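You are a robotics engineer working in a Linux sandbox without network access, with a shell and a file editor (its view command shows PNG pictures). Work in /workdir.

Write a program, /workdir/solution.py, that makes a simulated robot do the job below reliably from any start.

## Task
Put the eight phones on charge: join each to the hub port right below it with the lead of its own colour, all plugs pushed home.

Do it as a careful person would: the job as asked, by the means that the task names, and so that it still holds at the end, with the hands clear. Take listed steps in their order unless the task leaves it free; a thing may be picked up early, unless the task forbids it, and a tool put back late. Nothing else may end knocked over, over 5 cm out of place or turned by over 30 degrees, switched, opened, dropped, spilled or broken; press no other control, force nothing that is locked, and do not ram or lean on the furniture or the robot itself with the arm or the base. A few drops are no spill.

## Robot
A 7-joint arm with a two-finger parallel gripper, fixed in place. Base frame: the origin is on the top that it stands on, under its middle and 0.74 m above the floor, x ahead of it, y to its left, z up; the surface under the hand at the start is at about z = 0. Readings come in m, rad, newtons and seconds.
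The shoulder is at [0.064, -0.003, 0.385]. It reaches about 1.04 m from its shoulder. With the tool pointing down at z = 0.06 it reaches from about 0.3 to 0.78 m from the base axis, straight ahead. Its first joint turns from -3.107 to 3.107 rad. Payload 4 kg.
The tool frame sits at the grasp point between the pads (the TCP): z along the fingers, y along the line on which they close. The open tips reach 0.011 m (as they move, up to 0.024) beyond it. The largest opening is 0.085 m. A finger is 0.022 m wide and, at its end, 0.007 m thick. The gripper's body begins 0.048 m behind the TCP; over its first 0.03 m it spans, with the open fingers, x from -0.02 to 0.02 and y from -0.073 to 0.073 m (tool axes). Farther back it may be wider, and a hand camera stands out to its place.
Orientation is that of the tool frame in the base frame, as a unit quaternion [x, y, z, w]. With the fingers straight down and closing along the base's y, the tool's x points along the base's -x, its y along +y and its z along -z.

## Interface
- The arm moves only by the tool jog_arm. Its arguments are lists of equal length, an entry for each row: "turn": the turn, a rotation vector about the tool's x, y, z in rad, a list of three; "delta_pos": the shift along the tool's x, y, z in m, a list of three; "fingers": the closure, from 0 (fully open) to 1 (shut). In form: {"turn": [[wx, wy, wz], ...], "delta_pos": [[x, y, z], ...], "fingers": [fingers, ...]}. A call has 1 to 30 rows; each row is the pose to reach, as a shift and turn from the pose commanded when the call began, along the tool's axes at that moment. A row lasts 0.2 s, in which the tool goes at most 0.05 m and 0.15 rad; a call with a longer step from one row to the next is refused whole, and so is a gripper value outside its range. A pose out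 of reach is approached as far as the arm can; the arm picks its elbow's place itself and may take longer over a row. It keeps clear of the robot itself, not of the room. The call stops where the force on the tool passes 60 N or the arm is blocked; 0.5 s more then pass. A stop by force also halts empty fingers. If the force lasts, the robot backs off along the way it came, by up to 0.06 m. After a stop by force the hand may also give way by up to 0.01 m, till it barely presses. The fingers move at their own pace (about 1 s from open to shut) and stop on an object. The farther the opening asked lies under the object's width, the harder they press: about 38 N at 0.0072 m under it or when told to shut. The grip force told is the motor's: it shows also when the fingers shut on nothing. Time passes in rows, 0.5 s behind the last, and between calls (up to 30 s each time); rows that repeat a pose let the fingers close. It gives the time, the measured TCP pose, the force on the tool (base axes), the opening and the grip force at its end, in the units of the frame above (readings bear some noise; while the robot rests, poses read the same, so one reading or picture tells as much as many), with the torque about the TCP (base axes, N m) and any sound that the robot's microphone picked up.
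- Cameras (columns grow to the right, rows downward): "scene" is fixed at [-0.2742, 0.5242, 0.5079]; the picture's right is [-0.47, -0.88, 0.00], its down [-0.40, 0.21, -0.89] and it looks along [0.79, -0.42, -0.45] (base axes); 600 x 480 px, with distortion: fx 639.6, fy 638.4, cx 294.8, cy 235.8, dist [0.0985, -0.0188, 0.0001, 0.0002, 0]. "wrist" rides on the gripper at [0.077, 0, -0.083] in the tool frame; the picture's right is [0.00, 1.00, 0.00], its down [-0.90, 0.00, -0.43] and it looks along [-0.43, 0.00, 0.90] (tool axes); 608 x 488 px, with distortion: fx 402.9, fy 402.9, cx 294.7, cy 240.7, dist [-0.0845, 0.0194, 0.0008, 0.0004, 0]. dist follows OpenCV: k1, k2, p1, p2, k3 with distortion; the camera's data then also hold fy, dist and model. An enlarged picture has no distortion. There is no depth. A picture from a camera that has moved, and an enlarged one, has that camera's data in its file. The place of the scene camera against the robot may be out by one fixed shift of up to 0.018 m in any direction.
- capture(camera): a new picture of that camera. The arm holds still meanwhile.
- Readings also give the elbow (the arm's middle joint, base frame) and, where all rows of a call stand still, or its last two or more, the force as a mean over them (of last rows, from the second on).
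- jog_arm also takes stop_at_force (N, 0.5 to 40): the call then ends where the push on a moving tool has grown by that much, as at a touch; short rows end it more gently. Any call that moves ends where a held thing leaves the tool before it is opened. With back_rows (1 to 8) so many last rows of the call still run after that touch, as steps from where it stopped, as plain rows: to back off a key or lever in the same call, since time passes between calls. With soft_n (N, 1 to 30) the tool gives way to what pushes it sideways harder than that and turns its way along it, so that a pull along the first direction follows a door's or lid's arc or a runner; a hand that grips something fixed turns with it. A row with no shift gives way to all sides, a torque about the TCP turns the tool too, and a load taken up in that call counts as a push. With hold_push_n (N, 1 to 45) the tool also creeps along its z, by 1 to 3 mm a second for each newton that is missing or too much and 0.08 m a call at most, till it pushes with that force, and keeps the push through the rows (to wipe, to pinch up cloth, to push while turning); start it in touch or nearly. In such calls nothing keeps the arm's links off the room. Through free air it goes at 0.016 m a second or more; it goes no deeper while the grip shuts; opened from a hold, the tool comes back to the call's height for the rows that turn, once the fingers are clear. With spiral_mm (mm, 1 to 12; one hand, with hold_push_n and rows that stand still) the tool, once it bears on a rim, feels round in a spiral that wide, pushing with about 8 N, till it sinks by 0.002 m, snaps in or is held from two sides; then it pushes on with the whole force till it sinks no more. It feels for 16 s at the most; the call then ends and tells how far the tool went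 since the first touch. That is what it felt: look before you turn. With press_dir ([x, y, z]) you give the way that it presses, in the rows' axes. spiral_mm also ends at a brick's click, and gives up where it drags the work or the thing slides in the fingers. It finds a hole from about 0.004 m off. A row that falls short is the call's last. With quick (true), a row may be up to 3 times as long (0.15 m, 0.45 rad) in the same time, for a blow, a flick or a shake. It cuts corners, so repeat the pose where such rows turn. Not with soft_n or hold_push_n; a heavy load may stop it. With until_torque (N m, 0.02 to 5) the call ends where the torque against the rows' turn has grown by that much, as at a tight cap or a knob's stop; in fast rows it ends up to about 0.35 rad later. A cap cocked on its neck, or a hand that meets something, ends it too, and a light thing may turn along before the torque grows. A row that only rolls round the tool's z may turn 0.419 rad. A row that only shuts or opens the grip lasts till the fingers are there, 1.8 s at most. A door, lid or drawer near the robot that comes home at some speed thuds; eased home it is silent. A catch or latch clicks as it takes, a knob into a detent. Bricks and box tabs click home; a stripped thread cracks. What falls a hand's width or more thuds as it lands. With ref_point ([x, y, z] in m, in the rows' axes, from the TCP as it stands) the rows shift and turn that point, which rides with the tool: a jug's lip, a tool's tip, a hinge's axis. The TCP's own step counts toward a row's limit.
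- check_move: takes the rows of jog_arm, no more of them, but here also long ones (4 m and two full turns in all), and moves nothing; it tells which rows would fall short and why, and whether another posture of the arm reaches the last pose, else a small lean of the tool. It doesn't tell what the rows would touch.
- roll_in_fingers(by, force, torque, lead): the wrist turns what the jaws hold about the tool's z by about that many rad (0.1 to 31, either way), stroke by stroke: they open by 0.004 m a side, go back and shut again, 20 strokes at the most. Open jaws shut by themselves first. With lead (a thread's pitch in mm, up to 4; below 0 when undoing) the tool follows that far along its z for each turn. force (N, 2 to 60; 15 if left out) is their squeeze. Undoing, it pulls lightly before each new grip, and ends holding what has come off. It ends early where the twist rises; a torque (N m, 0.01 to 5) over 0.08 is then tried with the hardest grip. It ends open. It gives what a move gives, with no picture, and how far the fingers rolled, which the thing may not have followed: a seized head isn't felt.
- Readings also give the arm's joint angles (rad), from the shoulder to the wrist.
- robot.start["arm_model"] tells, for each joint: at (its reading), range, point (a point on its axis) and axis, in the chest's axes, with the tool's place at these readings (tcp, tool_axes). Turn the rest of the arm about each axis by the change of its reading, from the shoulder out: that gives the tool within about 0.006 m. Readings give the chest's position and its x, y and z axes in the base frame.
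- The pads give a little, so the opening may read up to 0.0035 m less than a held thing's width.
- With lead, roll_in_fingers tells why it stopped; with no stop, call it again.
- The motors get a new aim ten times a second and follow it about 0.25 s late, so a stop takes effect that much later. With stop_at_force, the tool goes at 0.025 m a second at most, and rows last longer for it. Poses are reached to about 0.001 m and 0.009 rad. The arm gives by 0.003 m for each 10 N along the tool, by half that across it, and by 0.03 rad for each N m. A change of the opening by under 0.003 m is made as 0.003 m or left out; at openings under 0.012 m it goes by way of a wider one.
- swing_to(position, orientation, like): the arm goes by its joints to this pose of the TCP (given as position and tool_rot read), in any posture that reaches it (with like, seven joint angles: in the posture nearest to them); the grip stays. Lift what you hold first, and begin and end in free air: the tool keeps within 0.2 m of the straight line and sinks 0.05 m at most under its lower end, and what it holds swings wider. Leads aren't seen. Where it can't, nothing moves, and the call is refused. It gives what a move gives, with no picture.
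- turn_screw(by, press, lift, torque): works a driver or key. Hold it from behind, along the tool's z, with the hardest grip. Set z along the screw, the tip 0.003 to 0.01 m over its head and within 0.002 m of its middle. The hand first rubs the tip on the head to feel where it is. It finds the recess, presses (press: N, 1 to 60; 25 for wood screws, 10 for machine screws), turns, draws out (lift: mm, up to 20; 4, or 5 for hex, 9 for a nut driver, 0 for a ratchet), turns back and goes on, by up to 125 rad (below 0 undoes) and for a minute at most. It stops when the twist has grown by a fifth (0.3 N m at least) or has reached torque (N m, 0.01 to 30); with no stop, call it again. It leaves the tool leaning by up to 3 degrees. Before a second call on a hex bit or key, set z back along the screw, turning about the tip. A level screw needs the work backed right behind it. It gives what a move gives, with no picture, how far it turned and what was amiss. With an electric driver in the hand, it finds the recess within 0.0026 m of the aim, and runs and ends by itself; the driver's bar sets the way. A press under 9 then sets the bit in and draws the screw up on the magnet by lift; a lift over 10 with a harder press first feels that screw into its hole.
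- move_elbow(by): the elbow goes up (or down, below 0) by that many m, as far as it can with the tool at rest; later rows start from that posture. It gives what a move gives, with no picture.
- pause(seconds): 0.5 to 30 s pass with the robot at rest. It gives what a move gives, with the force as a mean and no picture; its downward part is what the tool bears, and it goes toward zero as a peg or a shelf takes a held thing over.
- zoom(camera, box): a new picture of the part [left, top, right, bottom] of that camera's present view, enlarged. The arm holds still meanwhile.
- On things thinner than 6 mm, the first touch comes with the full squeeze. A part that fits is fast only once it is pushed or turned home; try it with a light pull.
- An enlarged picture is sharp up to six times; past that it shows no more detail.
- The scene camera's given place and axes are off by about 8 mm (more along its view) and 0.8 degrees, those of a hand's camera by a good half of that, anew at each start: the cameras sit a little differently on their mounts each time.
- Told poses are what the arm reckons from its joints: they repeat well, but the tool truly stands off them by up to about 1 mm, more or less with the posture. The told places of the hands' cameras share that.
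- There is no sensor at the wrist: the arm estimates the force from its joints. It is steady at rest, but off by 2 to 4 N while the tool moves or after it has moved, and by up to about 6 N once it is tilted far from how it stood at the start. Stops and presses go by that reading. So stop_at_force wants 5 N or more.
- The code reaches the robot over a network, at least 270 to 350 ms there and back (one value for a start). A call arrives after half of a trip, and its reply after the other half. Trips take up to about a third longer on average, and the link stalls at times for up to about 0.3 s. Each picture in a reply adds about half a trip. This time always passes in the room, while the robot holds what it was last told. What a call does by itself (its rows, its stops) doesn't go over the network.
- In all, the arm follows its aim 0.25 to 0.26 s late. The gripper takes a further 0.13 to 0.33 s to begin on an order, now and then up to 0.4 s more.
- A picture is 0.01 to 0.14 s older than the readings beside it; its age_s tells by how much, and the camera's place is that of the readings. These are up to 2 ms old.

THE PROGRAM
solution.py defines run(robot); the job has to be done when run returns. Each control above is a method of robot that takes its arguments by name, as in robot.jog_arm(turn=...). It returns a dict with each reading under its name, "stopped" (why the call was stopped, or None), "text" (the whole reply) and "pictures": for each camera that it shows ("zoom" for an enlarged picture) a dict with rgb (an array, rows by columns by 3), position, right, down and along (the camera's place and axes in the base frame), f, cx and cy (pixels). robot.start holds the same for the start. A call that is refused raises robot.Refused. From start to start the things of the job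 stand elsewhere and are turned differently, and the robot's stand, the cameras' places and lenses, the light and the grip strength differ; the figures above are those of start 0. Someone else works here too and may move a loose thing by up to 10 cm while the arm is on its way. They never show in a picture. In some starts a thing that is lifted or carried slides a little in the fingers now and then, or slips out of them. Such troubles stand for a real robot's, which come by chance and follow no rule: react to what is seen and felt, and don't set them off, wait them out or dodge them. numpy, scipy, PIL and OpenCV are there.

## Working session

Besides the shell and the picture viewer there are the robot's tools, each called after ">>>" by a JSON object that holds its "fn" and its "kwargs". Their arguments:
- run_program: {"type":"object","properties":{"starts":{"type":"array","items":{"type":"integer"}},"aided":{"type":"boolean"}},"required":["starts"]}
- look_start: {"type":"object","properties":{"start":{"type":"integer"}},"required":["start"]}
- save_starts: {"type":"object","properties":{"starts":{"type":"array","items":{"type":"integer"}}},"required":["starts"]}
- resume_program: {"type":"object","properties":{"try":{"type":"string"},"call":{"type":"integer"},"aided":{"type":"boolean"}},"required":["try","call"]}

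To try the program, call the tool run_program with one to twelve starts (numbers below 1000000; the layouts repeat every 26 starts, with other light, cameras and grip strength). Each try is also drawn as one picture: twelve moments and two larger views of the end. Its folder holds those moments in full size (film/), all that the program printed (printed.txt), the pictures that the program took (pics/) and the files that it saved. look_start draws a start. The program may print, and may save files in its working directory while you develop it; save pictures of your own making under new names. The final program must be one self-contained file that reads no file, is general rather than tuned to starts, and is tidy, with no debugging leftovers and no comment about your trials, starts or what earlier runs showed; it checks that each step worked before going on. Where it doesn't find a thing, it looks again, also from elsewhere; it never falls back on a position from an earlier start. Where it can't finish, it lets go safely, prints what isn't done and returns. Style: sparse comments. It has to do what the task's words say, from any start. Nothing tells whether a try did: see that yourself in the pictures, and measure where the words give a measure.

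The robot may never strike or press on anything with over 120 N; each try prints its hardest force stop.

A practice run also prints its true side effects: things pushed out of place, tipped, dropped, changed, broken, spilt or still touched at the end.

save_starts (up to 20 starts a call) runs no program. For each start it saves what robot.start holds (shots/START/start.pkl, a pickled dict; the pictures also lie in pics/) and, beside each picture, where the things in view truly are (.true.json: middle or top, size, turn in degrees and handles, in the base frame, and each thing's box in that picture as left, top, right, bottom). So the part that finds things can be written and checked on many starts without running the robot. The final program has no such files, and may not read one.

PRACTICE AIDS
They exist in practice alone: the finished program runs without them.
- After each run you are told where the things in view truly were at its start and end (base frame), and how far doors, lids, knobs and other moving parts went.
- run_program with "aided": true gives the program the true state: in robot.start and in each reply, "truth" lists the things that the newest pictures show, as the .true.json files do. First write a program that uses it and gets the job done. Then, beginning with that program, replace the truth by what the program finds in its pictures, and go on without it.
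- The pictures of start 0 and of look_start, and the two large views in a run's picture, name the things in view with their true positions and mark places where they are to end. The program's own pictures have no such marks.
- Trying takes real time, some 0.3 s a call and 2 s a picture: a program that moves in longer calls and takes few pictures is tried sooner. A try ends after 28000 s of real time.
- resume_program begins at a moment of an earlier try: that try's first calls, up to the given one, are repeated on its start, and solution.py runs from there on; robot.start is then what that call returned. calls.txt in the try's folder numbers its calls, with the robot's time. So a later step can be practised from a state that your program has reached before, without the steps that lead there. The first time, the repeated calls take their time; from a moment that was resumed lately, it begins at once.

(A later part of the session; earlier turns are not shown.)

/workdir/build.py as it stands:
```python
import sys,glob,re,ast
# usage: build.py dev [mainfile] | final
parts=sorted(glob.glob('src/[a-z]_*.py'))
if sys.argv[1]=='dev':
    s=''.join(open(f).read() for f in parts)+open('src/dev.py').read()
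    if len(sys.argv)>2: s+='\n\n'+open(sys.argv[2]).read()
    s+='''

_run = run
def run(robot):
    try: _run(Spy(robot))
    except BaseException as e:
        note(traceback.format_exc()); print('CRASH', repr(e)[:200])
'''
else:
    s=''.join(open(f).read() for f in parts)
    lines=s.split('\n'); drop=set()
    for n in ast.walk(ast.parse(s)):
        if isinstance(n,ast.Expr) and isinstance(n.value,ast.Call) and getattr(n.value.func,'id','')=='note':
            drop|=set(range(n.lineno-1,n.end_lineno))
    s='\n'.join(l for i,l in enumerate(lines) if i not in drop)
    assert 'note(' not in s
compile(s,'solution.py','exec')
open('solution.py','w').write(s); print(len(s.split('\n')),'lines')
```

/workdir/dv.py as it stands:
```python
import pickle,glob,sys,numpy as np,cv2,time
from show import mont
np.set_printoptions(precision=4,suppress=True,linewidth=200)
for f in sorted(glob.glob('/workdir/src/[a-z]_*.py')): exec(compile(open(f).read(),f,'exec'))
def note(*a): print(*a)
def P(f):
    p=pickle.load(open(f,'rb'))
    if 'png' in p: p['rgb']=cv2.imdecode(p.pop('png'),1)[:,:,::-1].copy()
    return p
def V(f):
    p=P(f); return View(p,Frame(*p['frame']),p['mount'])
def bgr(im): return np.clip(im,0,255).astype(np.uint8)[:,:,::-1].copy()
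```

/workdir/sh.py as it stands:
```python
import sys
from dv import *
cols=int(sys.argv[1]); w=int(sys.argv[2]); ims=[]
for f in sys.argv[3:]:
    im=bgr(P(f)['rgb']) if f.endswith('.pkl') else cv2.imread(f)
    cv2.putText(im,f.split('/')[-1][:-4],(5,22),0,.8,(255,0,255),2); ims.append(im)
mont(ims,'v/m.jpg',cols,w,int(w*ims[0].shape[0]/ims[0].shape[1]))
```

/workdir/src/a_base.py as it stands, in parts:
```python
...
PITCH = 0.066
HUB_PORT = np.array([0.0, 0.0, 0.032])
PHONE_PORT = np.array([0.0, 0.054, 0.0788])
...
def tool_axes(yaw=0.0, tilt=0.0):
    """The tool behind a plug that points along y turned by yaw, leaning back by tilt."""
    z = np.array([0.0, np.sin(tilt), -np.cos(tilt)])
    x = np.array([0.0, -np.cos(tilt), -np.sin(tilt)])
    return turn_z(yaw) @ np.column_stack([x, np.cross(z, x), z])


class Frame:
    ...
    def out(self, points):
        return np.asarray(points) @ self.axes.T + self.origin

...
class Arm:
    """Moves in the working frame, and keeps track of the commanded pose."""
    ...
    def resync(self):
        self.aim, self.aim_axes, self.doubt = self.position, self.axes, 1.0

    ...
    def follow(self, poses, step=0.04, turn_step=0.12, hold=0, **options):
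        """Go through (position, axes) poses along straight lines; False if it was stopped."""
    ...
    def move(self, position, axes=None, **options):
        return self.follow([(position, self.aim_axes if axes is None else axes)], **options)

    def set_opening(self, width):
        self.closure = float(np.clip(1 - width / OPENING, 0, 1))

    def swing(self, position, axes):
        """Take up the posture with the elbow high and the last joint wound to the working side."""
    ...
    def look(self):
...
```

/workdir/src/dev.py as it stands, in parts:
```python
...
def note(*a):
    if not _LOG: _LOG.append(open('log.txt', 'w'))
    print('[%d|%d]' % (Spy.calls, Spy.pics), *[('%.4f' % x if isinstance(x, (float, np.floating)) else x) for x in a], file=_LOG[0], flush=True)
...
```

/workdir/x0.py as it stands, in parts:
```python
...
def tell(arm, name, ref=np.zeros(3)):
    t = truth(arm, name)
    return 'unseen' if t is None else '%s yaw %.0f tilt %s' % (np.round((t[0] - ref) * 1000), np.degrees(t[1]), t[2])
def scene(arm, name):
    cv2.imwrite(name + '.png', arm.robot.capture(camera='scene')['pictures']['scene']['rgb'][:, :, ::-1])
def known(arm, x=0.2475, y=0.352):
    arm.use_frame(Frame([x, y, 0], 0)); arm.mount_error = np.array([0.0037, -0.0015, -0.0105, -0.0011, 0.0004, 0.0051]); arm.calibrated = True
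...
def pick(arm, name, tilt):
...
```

View /workdir/v/m.jpg

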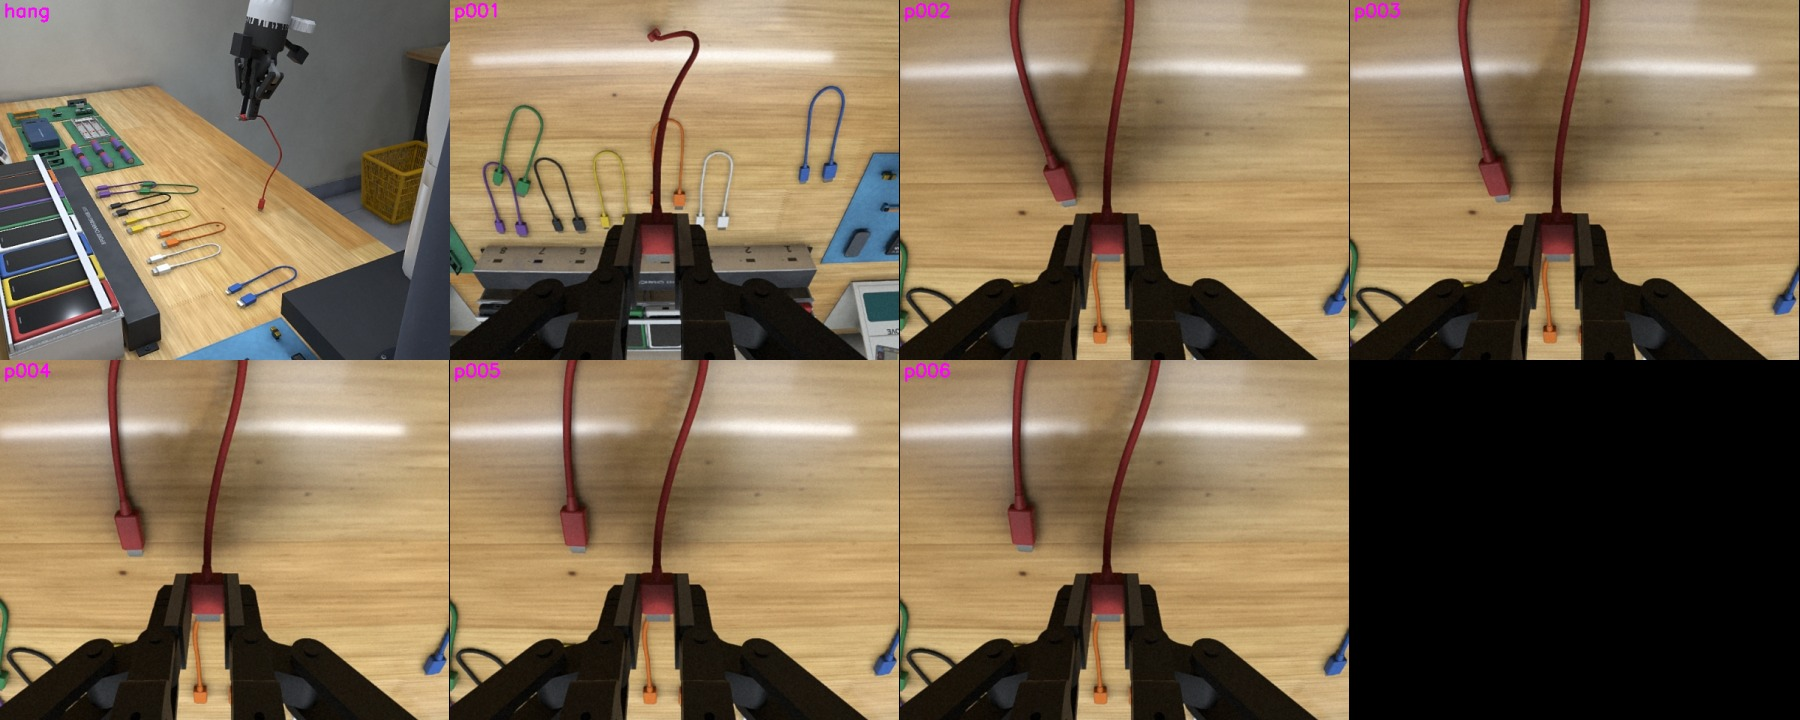

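```bash
cd /workdir; cat >> x0.py <<'EOF'
def lay(arm, off, W, A, dx=0.03):
    arm.move(arm.aim * [1, 1, 0] + (0.25 + off[2]) * Z, step=0.025)
    arm.move((W + off + dx * X) * [1, 1, 0] + (0.25 + off[2]) * Z, A, step=0.025)
    arm.follow([(W + off + np.array(q), A) for q in [(dx, 0, .16), (dx, -.03, .14), (dx, -.11, .07), (dx, -0.09, 0.02), (0, 0, 0)]], step=0.015)
def probe(arm, name, port, off, nose, n=16, err=np.zeros(3), stop=30):
    home = port - 0.011 * Y + off + err
    arm.move(home - (nose + 0.003) * Y, step=0.005, hold=1); arm.look(); note('before', tell(arm, name, port))
    f0 = arm.force; out = []
    for i in range(n):
        arm.move(arm.aim + 0.0015 * Y, loaded=True, hold=1)
        out.append('%.1f:%.0f%s' % ((arm.position - home)[1] * 1000, -(arm.force - f0)[1], '*' if 'snap' in arm.reading['text'] else ''))
        if -(arm.force - f0)[1] > stop: break
    note(' '.join(out), arm.force - f0, (arm.position - home) * 1000, tell(arm, name, port)); arm.look()
    arm.move(arm.aim + (arm.force - f0) * [0.0003, 0.0005, 0.0003], loaded=True, hold=1); note('unloaded', arm.force - f0, (arm.position - home) * 1000)
def release(arm, w):
    arm.set_opening(w + 0.008); arm.move(arm.aim, hold=3, loaded=True); arm.resync(); arm.move(arm.aim + 0.05 * Z, step=0.015)
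EOF
cat x0.py > m2.py; cat >> m2.py <<'EOF'
def run(robot):
    arm = Arm(robot); known(arm)
    arm.swing([0.1, -0.15, 0.25], tool_axes(0, 0.1))
    A = tool_axes(0, 0.2)
    off = pick(arm, 'wide white plug', 0.2); lay(arm, off, np.array([0.2, -0.27, 0.0045]), A, 0.0); release(arm, 0.016)
    note(tell(arm, 'wide white plug'), tell(arm, 'small white plug'))
    for k, c in enumerate(('red', 'yellow')):
        off = pick(arm, 'wide %s plug' % c, 0.2)
        W = np.array([k * PITCH, -0.035, 0.032]); S = 'small %s plug' % c
        lay(arm, off, W, A); note(tell(arm, S, W))
        probe(arm, 'wide %s plug' % c, HUB_PORT + k * PITCH * X, off, 0.0095, stop=22); release(arm, 0.016)
        note(tell(arm, S, k * PITCH * X)); arm.look(); scene(arm, 'a%d' % k)
        off = pick(arm, S, 0.2); port = PHONE_PORT + k * PITCH * X
        arm.move(arm.aim + 0.03 * Z - 0.01 * Y, step=0.015)
        arm.move(arm.aim * [1, 1, 0] + (port + off) * Z + 0.004 * Z, A, step=0.015); arm.move(port + off - 0.04 * Y + 0.004 * Z, step=0.015)
        probe(arm, S, port, off, 0.007, stop=22); release(arm, 0.012); scene(arm, 'b%d' % k)
        arm.move(np.array([k * PITCH, -0.08, 0.18])); arm.look(); note(tell(arm, S, port))
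EOF
python3 build.py dev m2.py
```

```text
545 lines
```

>>> {"fn": "run_program", "kwargs": {"starts": [0], "aided": true}}

```text
start 0: the program ran to its end; ended at 240 s after 160 calls; force stops 0; side effects: none; picture: runs/019_start0/film.png
truly, at the start (base frame, m): red charging lead middle [0.296, 0.216, 0.002]; wide red plug middle [0.287, 0.287, 0.004], turned -6.0 degrees; small red plug middle [0.321, 0.282, 0.004], turned -6.0 degrees; yellow charging lead middle [0.517, 0.221, 0.002]; wide yellow plug middle [0.5, 0.291, 0.004], turned 0.0 degrees; small yellow plug middle [0.534, 0.29, 0.004], turned 0.0 degrees; blue charging lead middle [0.253, 0.135, 0.002]; wide blue plug middle [0.225, 0.202, 0.004], turned 9.0 degrees; small blue plug middle [0.259, 0.206, 0.004], turned 9.0 degrees; white charging lead middle [0.376, 0.222, 0.002]; wide white plug middle [0.359, 0.292, 0.004], turned 0.0 degrees; small white plug middle [0.393, 0.291, 0.004], turned 0.0 degrees; green charging lead middle [0.621, 0.154, 0.003]; wide green plug middle [0.639, 0.225, 0.004], turned -28.0 degrees; small green plug middle [0.668, 0.207, 0.004], turned -28.0 degrees; purple charging lead middle [0.675, 0.236, 0.002]
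truly, at the end (base frame, m): red charging lead middle [0.268, 0.311, 0.052]; wide red plug middle [0.247, 0.342, 0.032], turned 0.0 degrees; small red plug middle [0.247, 0.395, 0.079], turned 0.0 degrees; yellow charging lead middle [0.336, 0.312, 0.05]; wide yellow plug middle [0.313, 0.342, 0.032], turned 0.0 degrees; small yellow plug middle [0.313, 0.395, 0.079], turned 0.0 degrees; blue charging lead middle [0.253, 0.135, 0.002]; wide blue plug middle [0.225, 0.202, 0.004], turned 9.0 degrees; small blue plug middle [0.259, 0.206, 0.004], turned 10.0 degrees; white charging lead middle [0.451, 0.001, 0.003]; wide white plug middle [0.446, 0.081, 0.006], turned -14.0 degrees; small white plug middle [0.498, 0.052, 0.004], turned -15.0 degrees; green charging lead middle [0.621, 0.154, 0.003]; wide green plug middle [0.639, 0.225, 0.004], turned -28.0 degrees; small green plug middle [0.668, 0.207, 0.004], turned -28.0 degrees; purple charging lead middle [0.675, 0.236, 0.002]
```

```bash
cd /workdir; D=$(ls -d runs/* | tail -1); cat $D/log.txt; python3 sh.py 4 450 $D/p0*.pkl $D/[ab]?.png
```

```text
[7|0] picked wide white plug 0.0160 [-1.  -2.6  0.9]
[14|0] [ 198. -271.    6.] yaw -14 tilt 81 [ 250. -300.    4.] yaw -15 tilt 90
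[20|0] picked wide red plug 0.0160 [-0.8 -1.1  1. ]
[24|0] [ 66. -52. -28.] yaw -26 tilt 90
[27|1] before [ -1. -22.   0.] yaw 0 tilt 90
[38|1]   ! jog_arm None ['heard: snap']
[44|1] -11.5:-4 -9.7:-3 -8.7:0 -7.7:2 -7.3:2 -7.0:3 -6.7:6 -5.4:9 -4.9:11 -4.4:12 -0.1:9* -0.1:11 0.0:12 0.1:16 0.1:18 0.2:19 [  2.6 -19.4   7.3] [-0.1     0.2337  0.2891] [ -1. -10.   0.] yaw 0 tilt 89
[46|2] unloaded [ 0.5 -3.  -3.6] [ 0.     -0.0663  0.0891]
[49|2] [ 82. -90.   4.] yaw -53 tilt 88
[57|3] picked small red plug 0.0120 [-2.6 -1.7  1.7]
[63|4] before [ -1. -21.   0.] yaw 0 tilt 89
[72|4]   ! jog_arm None ['heard: snap']
[79|4] -8.6:-1 -7.5:1 -6.2:2 -5.3:6 -4.8:8 -3.9:8 -3.4:9 -2.8:10 -0.1:9* 0.4:11 0.5:13 0.6:17 0.7:20 0.8:21 0.9:25 [ -0.1 -25.    7.8] [0.2    0.9337 0.7891] [ -1. -11.   0.] yaw 0 tilt 88
[81|5] unloaded [-1.1 -1.7 -2.2] [0.2    0.3337 2.0891]
[87|6] [ -1. -11.   0.] yaw 0 tilt 90
[94|6] picked wide yellow plug 0.0160 [-1.6 -0.3  1.1]
[98|6] [ 44. -19. -28.] yaw -4 tilt 90
[101|7] before [ -1. -21.   0.] yaw 0 tilt 90
[112|7]   ! jog_arm None ['heard: snap']
[118|7] -10.9:-0 -9.8:1 -8.5:4 -8.1:4 -7.3:7 -6.8:8 -5.8:8 -5.3:11 -5.0:13 -4.6:15 -0.4:11* -0.3:14 -0.3:16 -0.2:17 -0.1:21 0.0:24 [  1.5 -23.5   5.6] [0.     0.0337 0.1891] [ -1. -10.   0.] yaw 0 tilt 89
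[120|8] unloaded [ 1.6 -3.3 -5.4] [ 0.1    -0.3663 -0.0109]
[123|8] [ 60. -39.   4.] yaw -15 tilt 90
[131|9] picked small yellow plug 0.0120 [-3.3 -0.2  1.1]
[137|10] before [ -1. -21.  -1.] yaw 0 tilt 90
[146|10]   ! jog_arm None ['heard: snap']
[152|10] -8.3:2 -7.4:1 -6.1:4 -5.8:4 -5.2:7 -4.1:8 -3.6:11 -3.1:13 -0.2:10* -0.1:13 0.0:15 0.1:17 0.2:21 0.3:22 [ -1.5 -22.4  10.2] [0.2    0.3337 0.5891] [ -1. -11.   0.] yaw 0 tilt 89
[154|11] unloaded [ 1.1 -3.6 -2.7] [-0.5    -0.1663  1.4891]
[160|12] [ -1. -11.   0.] yaw 0 tilt 90
```

View /workdir/v/m.jpg

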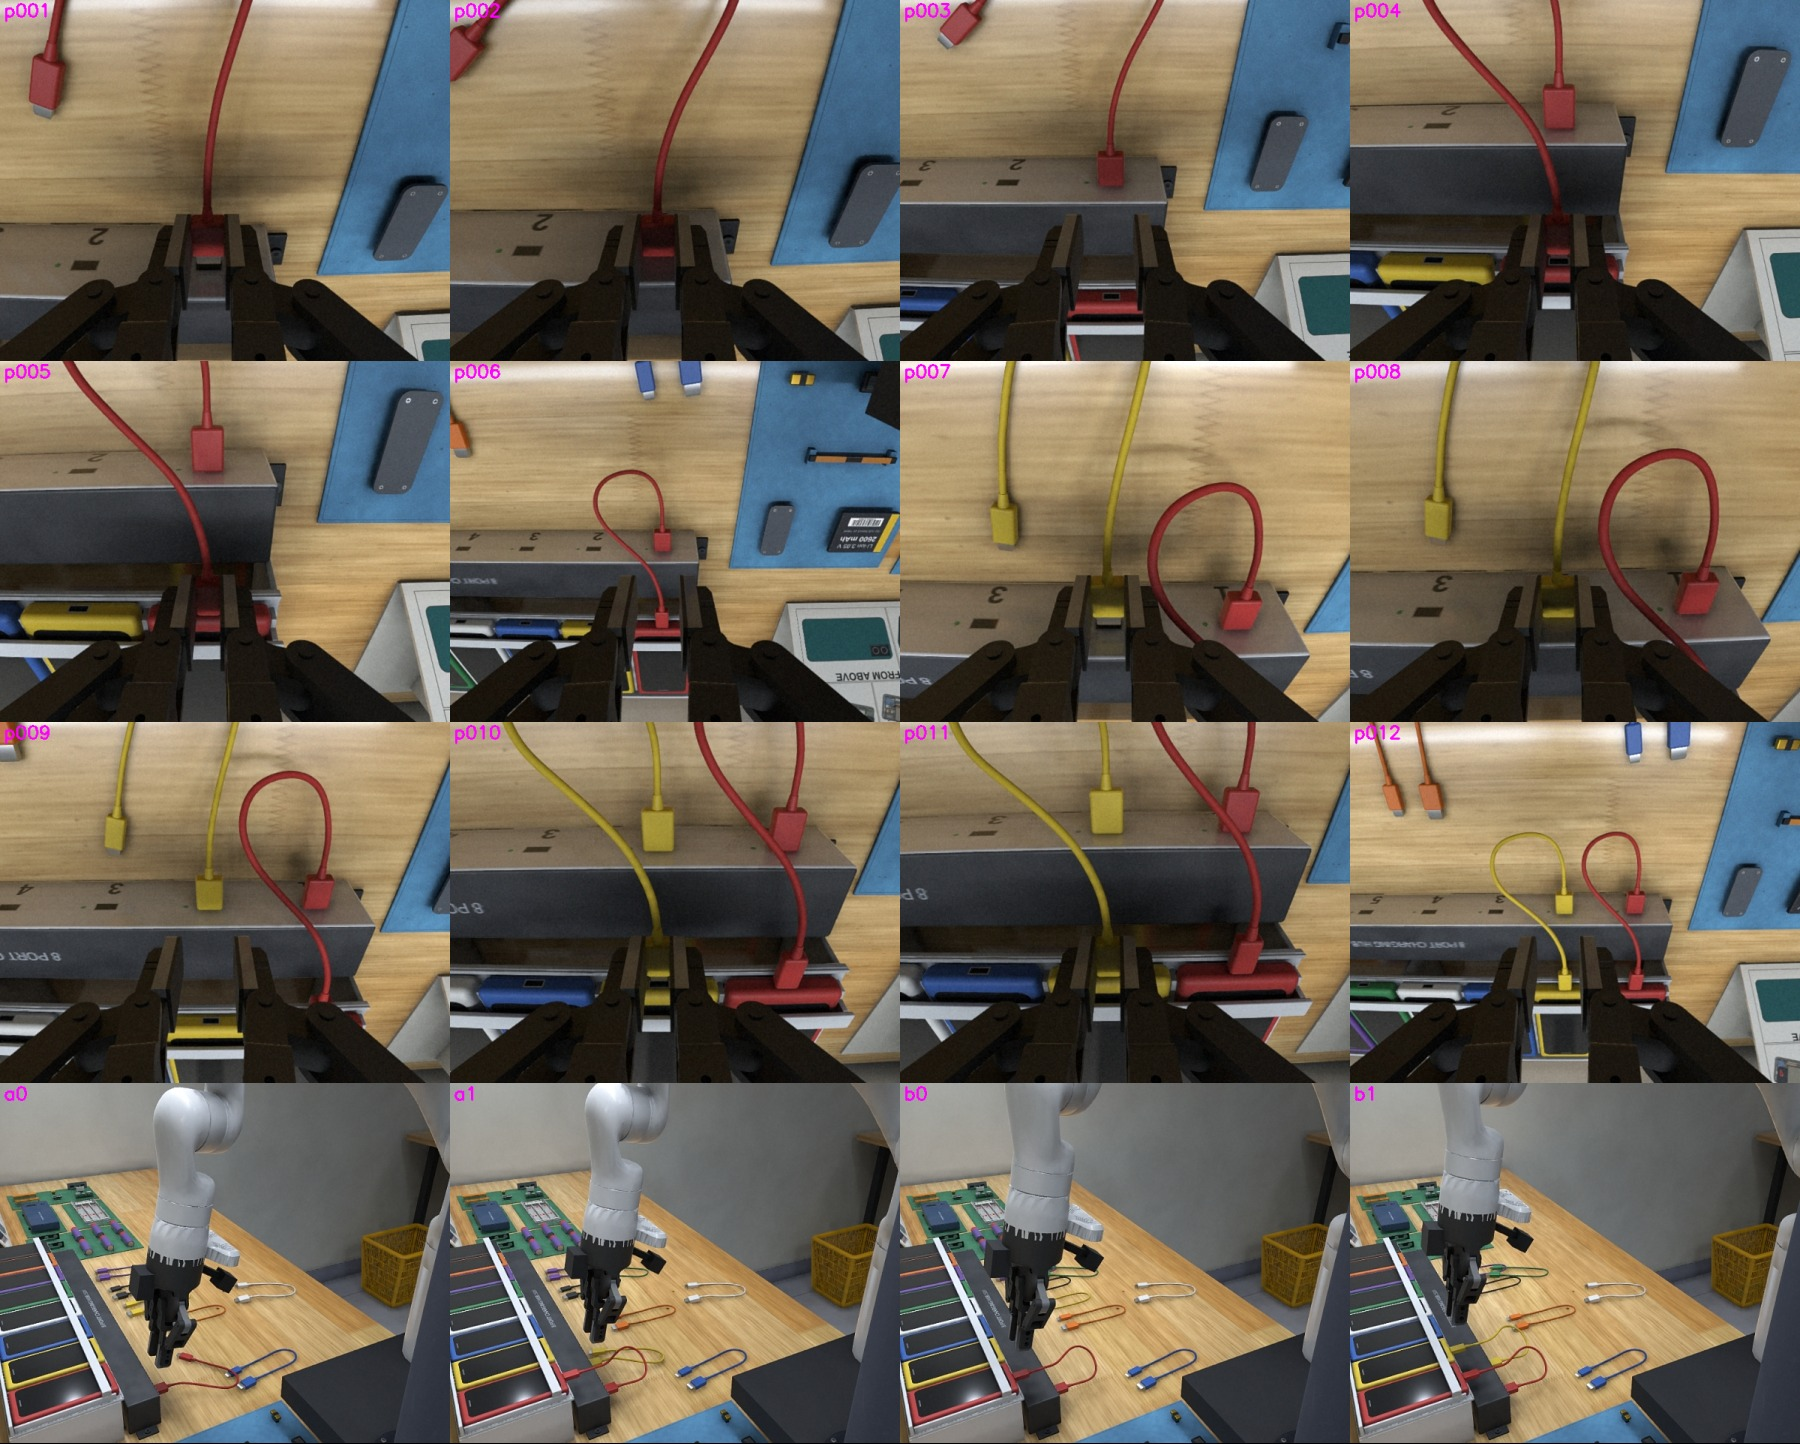

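```bash
cd /workdir
cat x0.py > m2.py; cat >> m2.py <<'EOF'
def trial(arm, name, port, off, nose, err):
    home = port - 0.011 * Y + off + np.array(err) / 1000
    arm.move(home - (nose + 0.003) * Y, step=0.005, hold=2)
    f0 = arm.force; e0 = arm.position - home + np.array(err) / 1000; out = []
    for d in (0.007, 0.004, 0.004, 0.004, 0.004):
        arm.move(arm.aim + d * Y, loaded=True, hold=1, step=0.002)
        out.append('%.1f:%.0f%s' % ((arm.position - home)[1] * 1000, -(arm.force - f0)[1], '*' if 'snap' in arm.reading['text'] else ''))
        if '*' in out[-1] or -(arm.force - f0)[1] > 22: break
    note(err, np.round(e0[[0, 2]] * 1000, 1), ' '.join(out), arm.force - f0, tell(arm, name, port))
    arm.move(home - (nose + 0.022) * Y, loaded=True, step=0.004, hold=1); arm.move(arm.aim)
    note('      in hand', tell(arm, name, arm.position - off), arm.width)
def run(robot):
    arm = Arm(robot); known(arm)
    arm.swing([0.1, -0.15, 0.25], tool_axes(0, 0.1))
    A = tool_axes(0, 0.2); S = 'small red plug'
    for errs in ([(1.5, 0, 0), (-2.5, 0, 0), (0, 0, -1.5), (0, 0, 2), (0, 0, -2.5)],):
        off = pick(arm, 'wide red plug', 0.2); lay(arm, off, np.array([0, -0.035, 0.032]), A)
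        for e in errs: trial(arm, 'wide red plug', HUB_PORT, off, 0.0095, e)
    probe(arm, 'wide red plug', HUB_PORT, off, 0.0095, stop=18); release(arm, 0.016); arm.move([0.04, -0.08, 0.15])
    off = pick(arm, S, 0.2); port = PHONE_PORT
    arm.move(arm.aim + 0.03 * Z - 0.01 * Y, step=0.015)
    arm.move(arm.aim * [1, 1, 0] + (port + off) * Z + 0.004 * Z, A, step=0.015); arm.move(port + off - 0.04 * Y + 0.004 * Z, step=0.015)
    for e in [(1, 0, 0), (-1.5, 0, 0), (0, 0, 1), (0, 0, -1), (2, 0, 0), (0, 0, 1.7), (0, 0, -1.7), (-3, 0, 0), (0, 0, -2.5), (0, 0, 2.5), (0, 0, 3.5), (0, 0, 0)]:
        trial(arm, S, port, off, 0.007, e)
EOF
python3 build.py dev m2.py
```

```text
552 lines
```

>>> {"fn": "run_program", "kwargs": {"starts": [0], "aided": true}}

```text
start 0: the program ran to its end; ended at 316 s after 195 calls; force stops 0; side effects: ch lead red c is still touched; picture: runs/020_start0/film.png
truly, at the start (base frame, m): red charging lead middle [0.296, 0.216, 0.002]; wide red plug middle [0.287, 0.287, 0.004], turned -6.0 degrees; small red plug middle [0.321, 0.282, 0.004], turned -6.0 degrees; yellow charging lead middle [0.517, 0.221, 0.002]; wide yellow plug middle [0.5, 0.291, 0.004], turned 0.0 degrees; small yellow plug middle [0.534, 0.29, 0.004], turned 0.0 degrees; blue charging lead middle [0.253, 0.135, 0.002]; wide blue plug middle [0.225, 0.202, 0.004], turned 9.0 degrees; small blue plug middle [0.259, 0.206, 0.004], turned 9.0 degrees; white charging lead middle [0.376, 0.222, 0.002]; wide white plug middle [0.359, 0.292, 0.004], turned 0.0 degrees; small white plug middle [0.393, 0.291, 0.004], turned 0.0 degrees; green charging lead middle [0.621, 0.154, 0.003]; wide green plug middle [0.639, 0.225, 0.004], turned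 -28.0 degrees; small green plug middle [0.668, 0.207, 0.004], turned -28.0 degrees; purple charging lead middle [0.675, 0.236, 0.002]
truly, at the end (base frame, m): red charging lead middle [0.261, 0.291, 0.048]; wide red plug middle [0.247, 0.342, 0.032], turned 0.0 degrees; small red plug middle [0.247, 0.366, 0.08], turned 0.0 degrees; yellow charging lead middle [0.517, 0.221, 0.002]; wide yellow plug middle [0.5, 0.291, 0.004], turned 0.0 degrees; blue charging lead middle [0.255, 0.139, 0.002]; wide blue plug middle [0.225, 0.202, 0.004], turned 9.0 degrees; small blue plug middle [0.257, 0.212, 0.004], turned 12.0 degrees; white charging lead middle [0.376, 0.222, 0.002]; wide white plug middle [0.359, 0.293, 0.004], turned 0.0 degrees; green charging lead middle [0.621, 0.154, 0.003]; purple charging lead middle [0.675, 0.236, 0.002]; wide purple plug middle [0.666, 0.308, 0.004], turned -7.0 degrees; small purple plug middle [0.7, 0.302, 0.004], turned -7.0 degrees; orange charging lead middle [0.441, 0.178, 0.002]; wide orange plug middle [0.425, 0.249, 0.004], turned -1.0 degrees
```

```bash
cd /workdir; D=$(ls -d runs/* | tail -1); grep -v '!' $D/log.txt
```

```text
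[7|0] picked wide red plug 0.0160 [-0.3  0.1  2. ]
[16|0] (1.5, 0, 0) [1.1 0.1] -7.8:3 -6.6:6 -4.6:9 0.0:10* [  1.6 -10.2   6. ] [ -1. -10.   0.] yaw 0 tilt 90
[19|0]       in hand [-1.  1.  0.] yaw 0 tilt 90 0.0160
[25|0] (-2.5, 0, 0) [-2.6  0.2] -9.4:8 -9.3:14 -9.1:19 -8.9:26 [  3.2 -26.5   2. ] [ -4. -19.  -1.] yaw 0 tilt 89
[28|0]       in hand [-1.  1. -0.] yaw 0 tilt 90 0.0160
[34|0] (0, 0, -1.5) [ 0.2 -1.6] -7.7:2 -6.7:6 -5.0:10 0.2:8* [ 0.6 -8.5  5.8] [ -1. -10.   0.] yaw 0 tilt 90
[37|0]       in hand [-0.  1.  1.] yaw 0 tilt 91 0.0160
[43|0] (0, 0, 2) [0.3 1.6] -7.4:4 -6.9:8 -4.9:12 0.4:10* [ -0.5 -10.3  -1.4] [ -1. -10.   0.] yaw 0 tilt 89
[46|0]       in hand [-0.  1. -0.] yaw 0 tilt 90 0.0160
[52|0] (0, 0, -2.5) [ 0.2 -2.4] -9.2:7 -8.9:14 -8.8:18 -8.4:26 [  1.7 -25.5   3.6] [ -1. -19.  -3.] yaw 0 tilt 88
[55|0]       in hand [-1.  1. -0.] yaw 0 tilt 90 0.0160
[58|1] before [ -1. -22.   0.] yaw 0 tilt 90
[75|1] -11.4:-1 -9.9:0 -8.8:2 -7.9:4 -7.4:4 -6.8:8 -6.5:9 -5.4:9 -4.9:11 -4.5:13 -4.0:15 0.3:11* 0.4:12 0.5:16 0.5:17 0.6:19 [ -0.1 -18.8   5. ] [-0.2     0.6337  0.5891] [ -1. -10.   0.] yaw 0 tilt 88
[77|2] unloaded [-0.2 -4.9 -0.4] [-0.2     0.2337  0.3891]
[86|2] picked small red plug 0.0120 [-2.5 -0.1  2.6]
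[94|2] (1, 0, 0) [0.5 0.1] -5.7:5 -4.0:9 0.0:9* [-1.8 -8.7  3.9] [ -1. -11.   0.] yaw 0 tilt 89
[97|2]       in hand [-0.  1.  1.] yaw 0 tilt 90 0.0120
[102|2] (-1.5, 0, 0) [-1.5 -0.1] -6.1:4 -5.5:10 0.2:9* [ 1.8 -9.4  3.5] [ -1. -11.   0.] yaw 0 tilt 89
[105|2]       in hand [-0. -0.  0.] yaw 0 tilt 90 0.0120
[110|2] (0, 0, 1) [0.1 1.2] -5.3:6 -4.0:9 0.1:8* [ 2.1 -8.1  1.2] [ -1. -11.   0.] yaw 0 tilt 89
[113|2]       in hand [-1.  0.  1.] yaw 0 tilt 90 0.0120
[118|2] (0, 0, -1) [ 0.5 -0.9] -5.5:4 -3.6:9 0.2:7* [ 1.  -6.7  5.3] [ -1. -11.   0.] yaw 0 tilt 90
[121|2]       in hand [-1. -0.  0.] yaw 0 tilt 90 0.0120
[127|2] (2, 0, 0) [ 2.  -0.1] -6.5:6 -6.3:11 -6.1:17 -5.7:23 [ -0.7 -23.4   8.2] [  2. -17.   0.] yaw -1 tilt 88
[130|2]       in hand [-1.  0. -0.] yaw 0 tilt 90 0.0120
[135|2] (0, 0, 1.7) [0.2 1.6] -5.3:2 -3.8:4 -0.7:7* [-0.9 -6.9  2.3] [ -1. -12.   0.] yaw 0 tilt 89
[138|2]       in hand [-1.  0.  0.] yaw 0 tilt 90 0.0120
[145|2] (0, 0, -1.7) [0. 1.] -3.4:1 -0.9:2 0.3:6 0.7:14 0.9:19 [  0.6 -18.7   6.3] [ -1. -11.   0.] yaw 0 tilt 89
[148|2]       in hand [-0.  1.  1.] yaw 0 tilt 90 0.0120
[154|2] (-3, 0, 0) [-3.1 -0.3] -6.3:6 -6.1:11 -6.0:18 -5.8:24 [  0.3 -23.8  10.1] [ -4. -17.  -1.] yaw 0 tilt 88
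[157|2]       in hand [-0. -0.  0.] yaw 0 tilt 90 0.0120
[163|2] (0, 0, -2.5) [ 0. -3.] -6.3:7 -6.1:11 -5.9:18 -5.8:23 [  1.4 -23.3   7.6] [ -1. -17.  -3.] yaw 0 tilt 88
[166|2]       in hand [-1. -0.  1.] yaw 0 tilt 92 0.0120
[172|2] (0, 0, 2.5) [0.5 2.6] -6.2:6 -6.1:11 -6.0:18 0.7:13* [  2.2 -12.9  -0.9] [ -1. -11.   0.] yaw 0 tilt 91
[175|2]       in hand [-1.  0.  1.] yaw 0 tilt 92 0.0120
[182|2] (0, 0, 3.5) [-0.3  2.9] -3.6:2 -0.1:1 0.1:7 0.7:12 0.9:16 [  1.4 -16.3   1.1] [ -1. -11.   0.] yaw 0 tilt 90
[185|2]       in hand [-1. -0.  0.] yaw 0 tilt 92 0.0120
[192|2] (0, 0, 0) [-0.3  0.7] -3.2:-0 -0.1:1 0.2:7 0.5:13 0.8:20 [  1.4 -19.8   5.9] [ -1. -11.   0.] yaw 0 tilt 90
[195|2]       in hand [-1.  1.  0.] yaw 0 tilt 92 0.0120
```

```bash
cd /workdir; D=$(ls -d runs/* | tail -1); sed -n '30,60p' $D/log.txt | cut -c1-120; sed -n '134,146p' $D/calls.txt | cut -c1-200
```

```text
[105|2]       in hand [-0. -0.  0.] yaw 0 tilt 90 0.0120
[109|2]   ! jog_arm None ['heard: snap']
[110|2] (0, 0, 1) [0.1 1.2] -5.3:6 -4.0:9 0.1:8* [ 2.1 -8.1  1.2] [ -1. -11.   0.] yaw 0 tilt 89
[111|2]   ! jog_arm None ['heard: pop']
[113|2]       in hand [-1.  0.  1.] yaw 0 tilt 90 0.0120
[117|2]   ! jog_arm None ['heard: snap']
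[118|2] (0, 0, -1) [ 0.5 -0.9] -5.5:4 -3.6:9 0.2:7* [ 1.  -6.7  5.3] [ -1. -11.   0.] yaw 0 tilt 90
[119|2]   ! jog_arm None ['heard: pop']
[121|2]       in hand [-1. -0.  0.] yaw 0 tilt 90 0.0120
[127|2] (2, 0, 0) [ 2.  -0.1] -6.5:6 -6.3:11 -6.1:17 -5.7:23 [ -0.7 -23.4   8.2] [  2. -17.   0.] yaw -1 tilt 88
[130|2]       in hand [-1.  0. -0.] yaw 0 tilt 90 0.0120
[134|2]   ! jog_arm None ['heard: snap']
[135|2] (0, 0, 1.7) [0.2 1.6] -5.3:2 -3.8:4 -0.7:7* [-0.9 -6.9  2.3] [ -1. -12.   0.] yaw 0 tilt 89
[138|2]       in hand [-1.  0.  0.] yaw 0 tilt 90 0.0120
[145|2] (0, 0, -1.7) [0. 1.] -3.4:1 -0.9:2 0.3:6 0.7:14 0.9:19 [  0.6 -18.7   6.3] [ -1. -11.   0.] yaw 0 tilt 89
[146|2]   ! jog_arm None ['heard: pop']
[148|2]       in hand [-0.  1.  1.] yaw 0 tilt 90 0.0120
[154|2] (-3, 0, 0) [-3.1 -0.3] -6.3:6 -6.1:11 -6.0:18 -5.8:24 [  0.3 -23.8  10.1] [ -4. -17.  -1.] yaw 0 tilt 88
[157|2]       in hand [-0. -0.  0.] yaw 0 tilt 90 0.0120
[163|2] (0, 0, -2.5) [ 0. -3.] -6.3:7 -6.1:11 -5.9:18 -5.8:23 [  1.4 -23.3   7.6] [ -1. -17.  -3.] yaw 0 tilt 88
[166|2]       in hand [-1. -0.  1.] yaw 0 tilt 92 0.0120
[171|2]   ! jog_arm None ['heard: snap']
[172|2] (0, 0, 2.5) [0.5 2.6] -6.2:6 -6.1:11 -6.0:18 0.7:13* [  2.2 -12.9  -0.9] [ -1. -11.   0.] yaw 0 tilt 91
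[175|2]       in hand [-1.  0.  1.] yaw 0 tilt 92 0.0120
[182|2] (0, 0, 3.5) [-0.3  2.9] -3.6:2 -0.1:1 0.1:7 0.7:12 0.9:16 [  1.4 -16.3   1.1] [ -1. -11.   0.] yaw 0 tilt 90
[185|2]       in hand [-1. -0.  0.] yaw 0 tilt 92 0.0120
[192|2] (0, 0, 0) [-0.3  0.7] -3.2:-0 -0.1:1 0.2:7 0.5:13 0.8:20 [  1.4 -19.8   5.9] [ -1. -11.   0.] yaw 0 tilt 90
[195|2]       in hand [-1.  1.  0.] yaw 0 tilt 92 0.0120
134 219.9 s jog_arm
135 220.3 s capture
136 223.3 s jog_arm
137 224.4 s jog_arm
138 224.8 s capture
139 227.0 s jog_arm
140 228.9 s jog_arm
141 230.7 s jog_arm
142 232.4 s jog_arm
143 234.0 s jog_arm
144 235.8 s jog_arm
145 236.1 s capture
146 239.6 s jog_arm
```

```bash
cd /workdir
python3 sh.py 3 608 runs/017_start24/p0{13,14,17,18,21,22}.pkl
```

```text
(no output)
```

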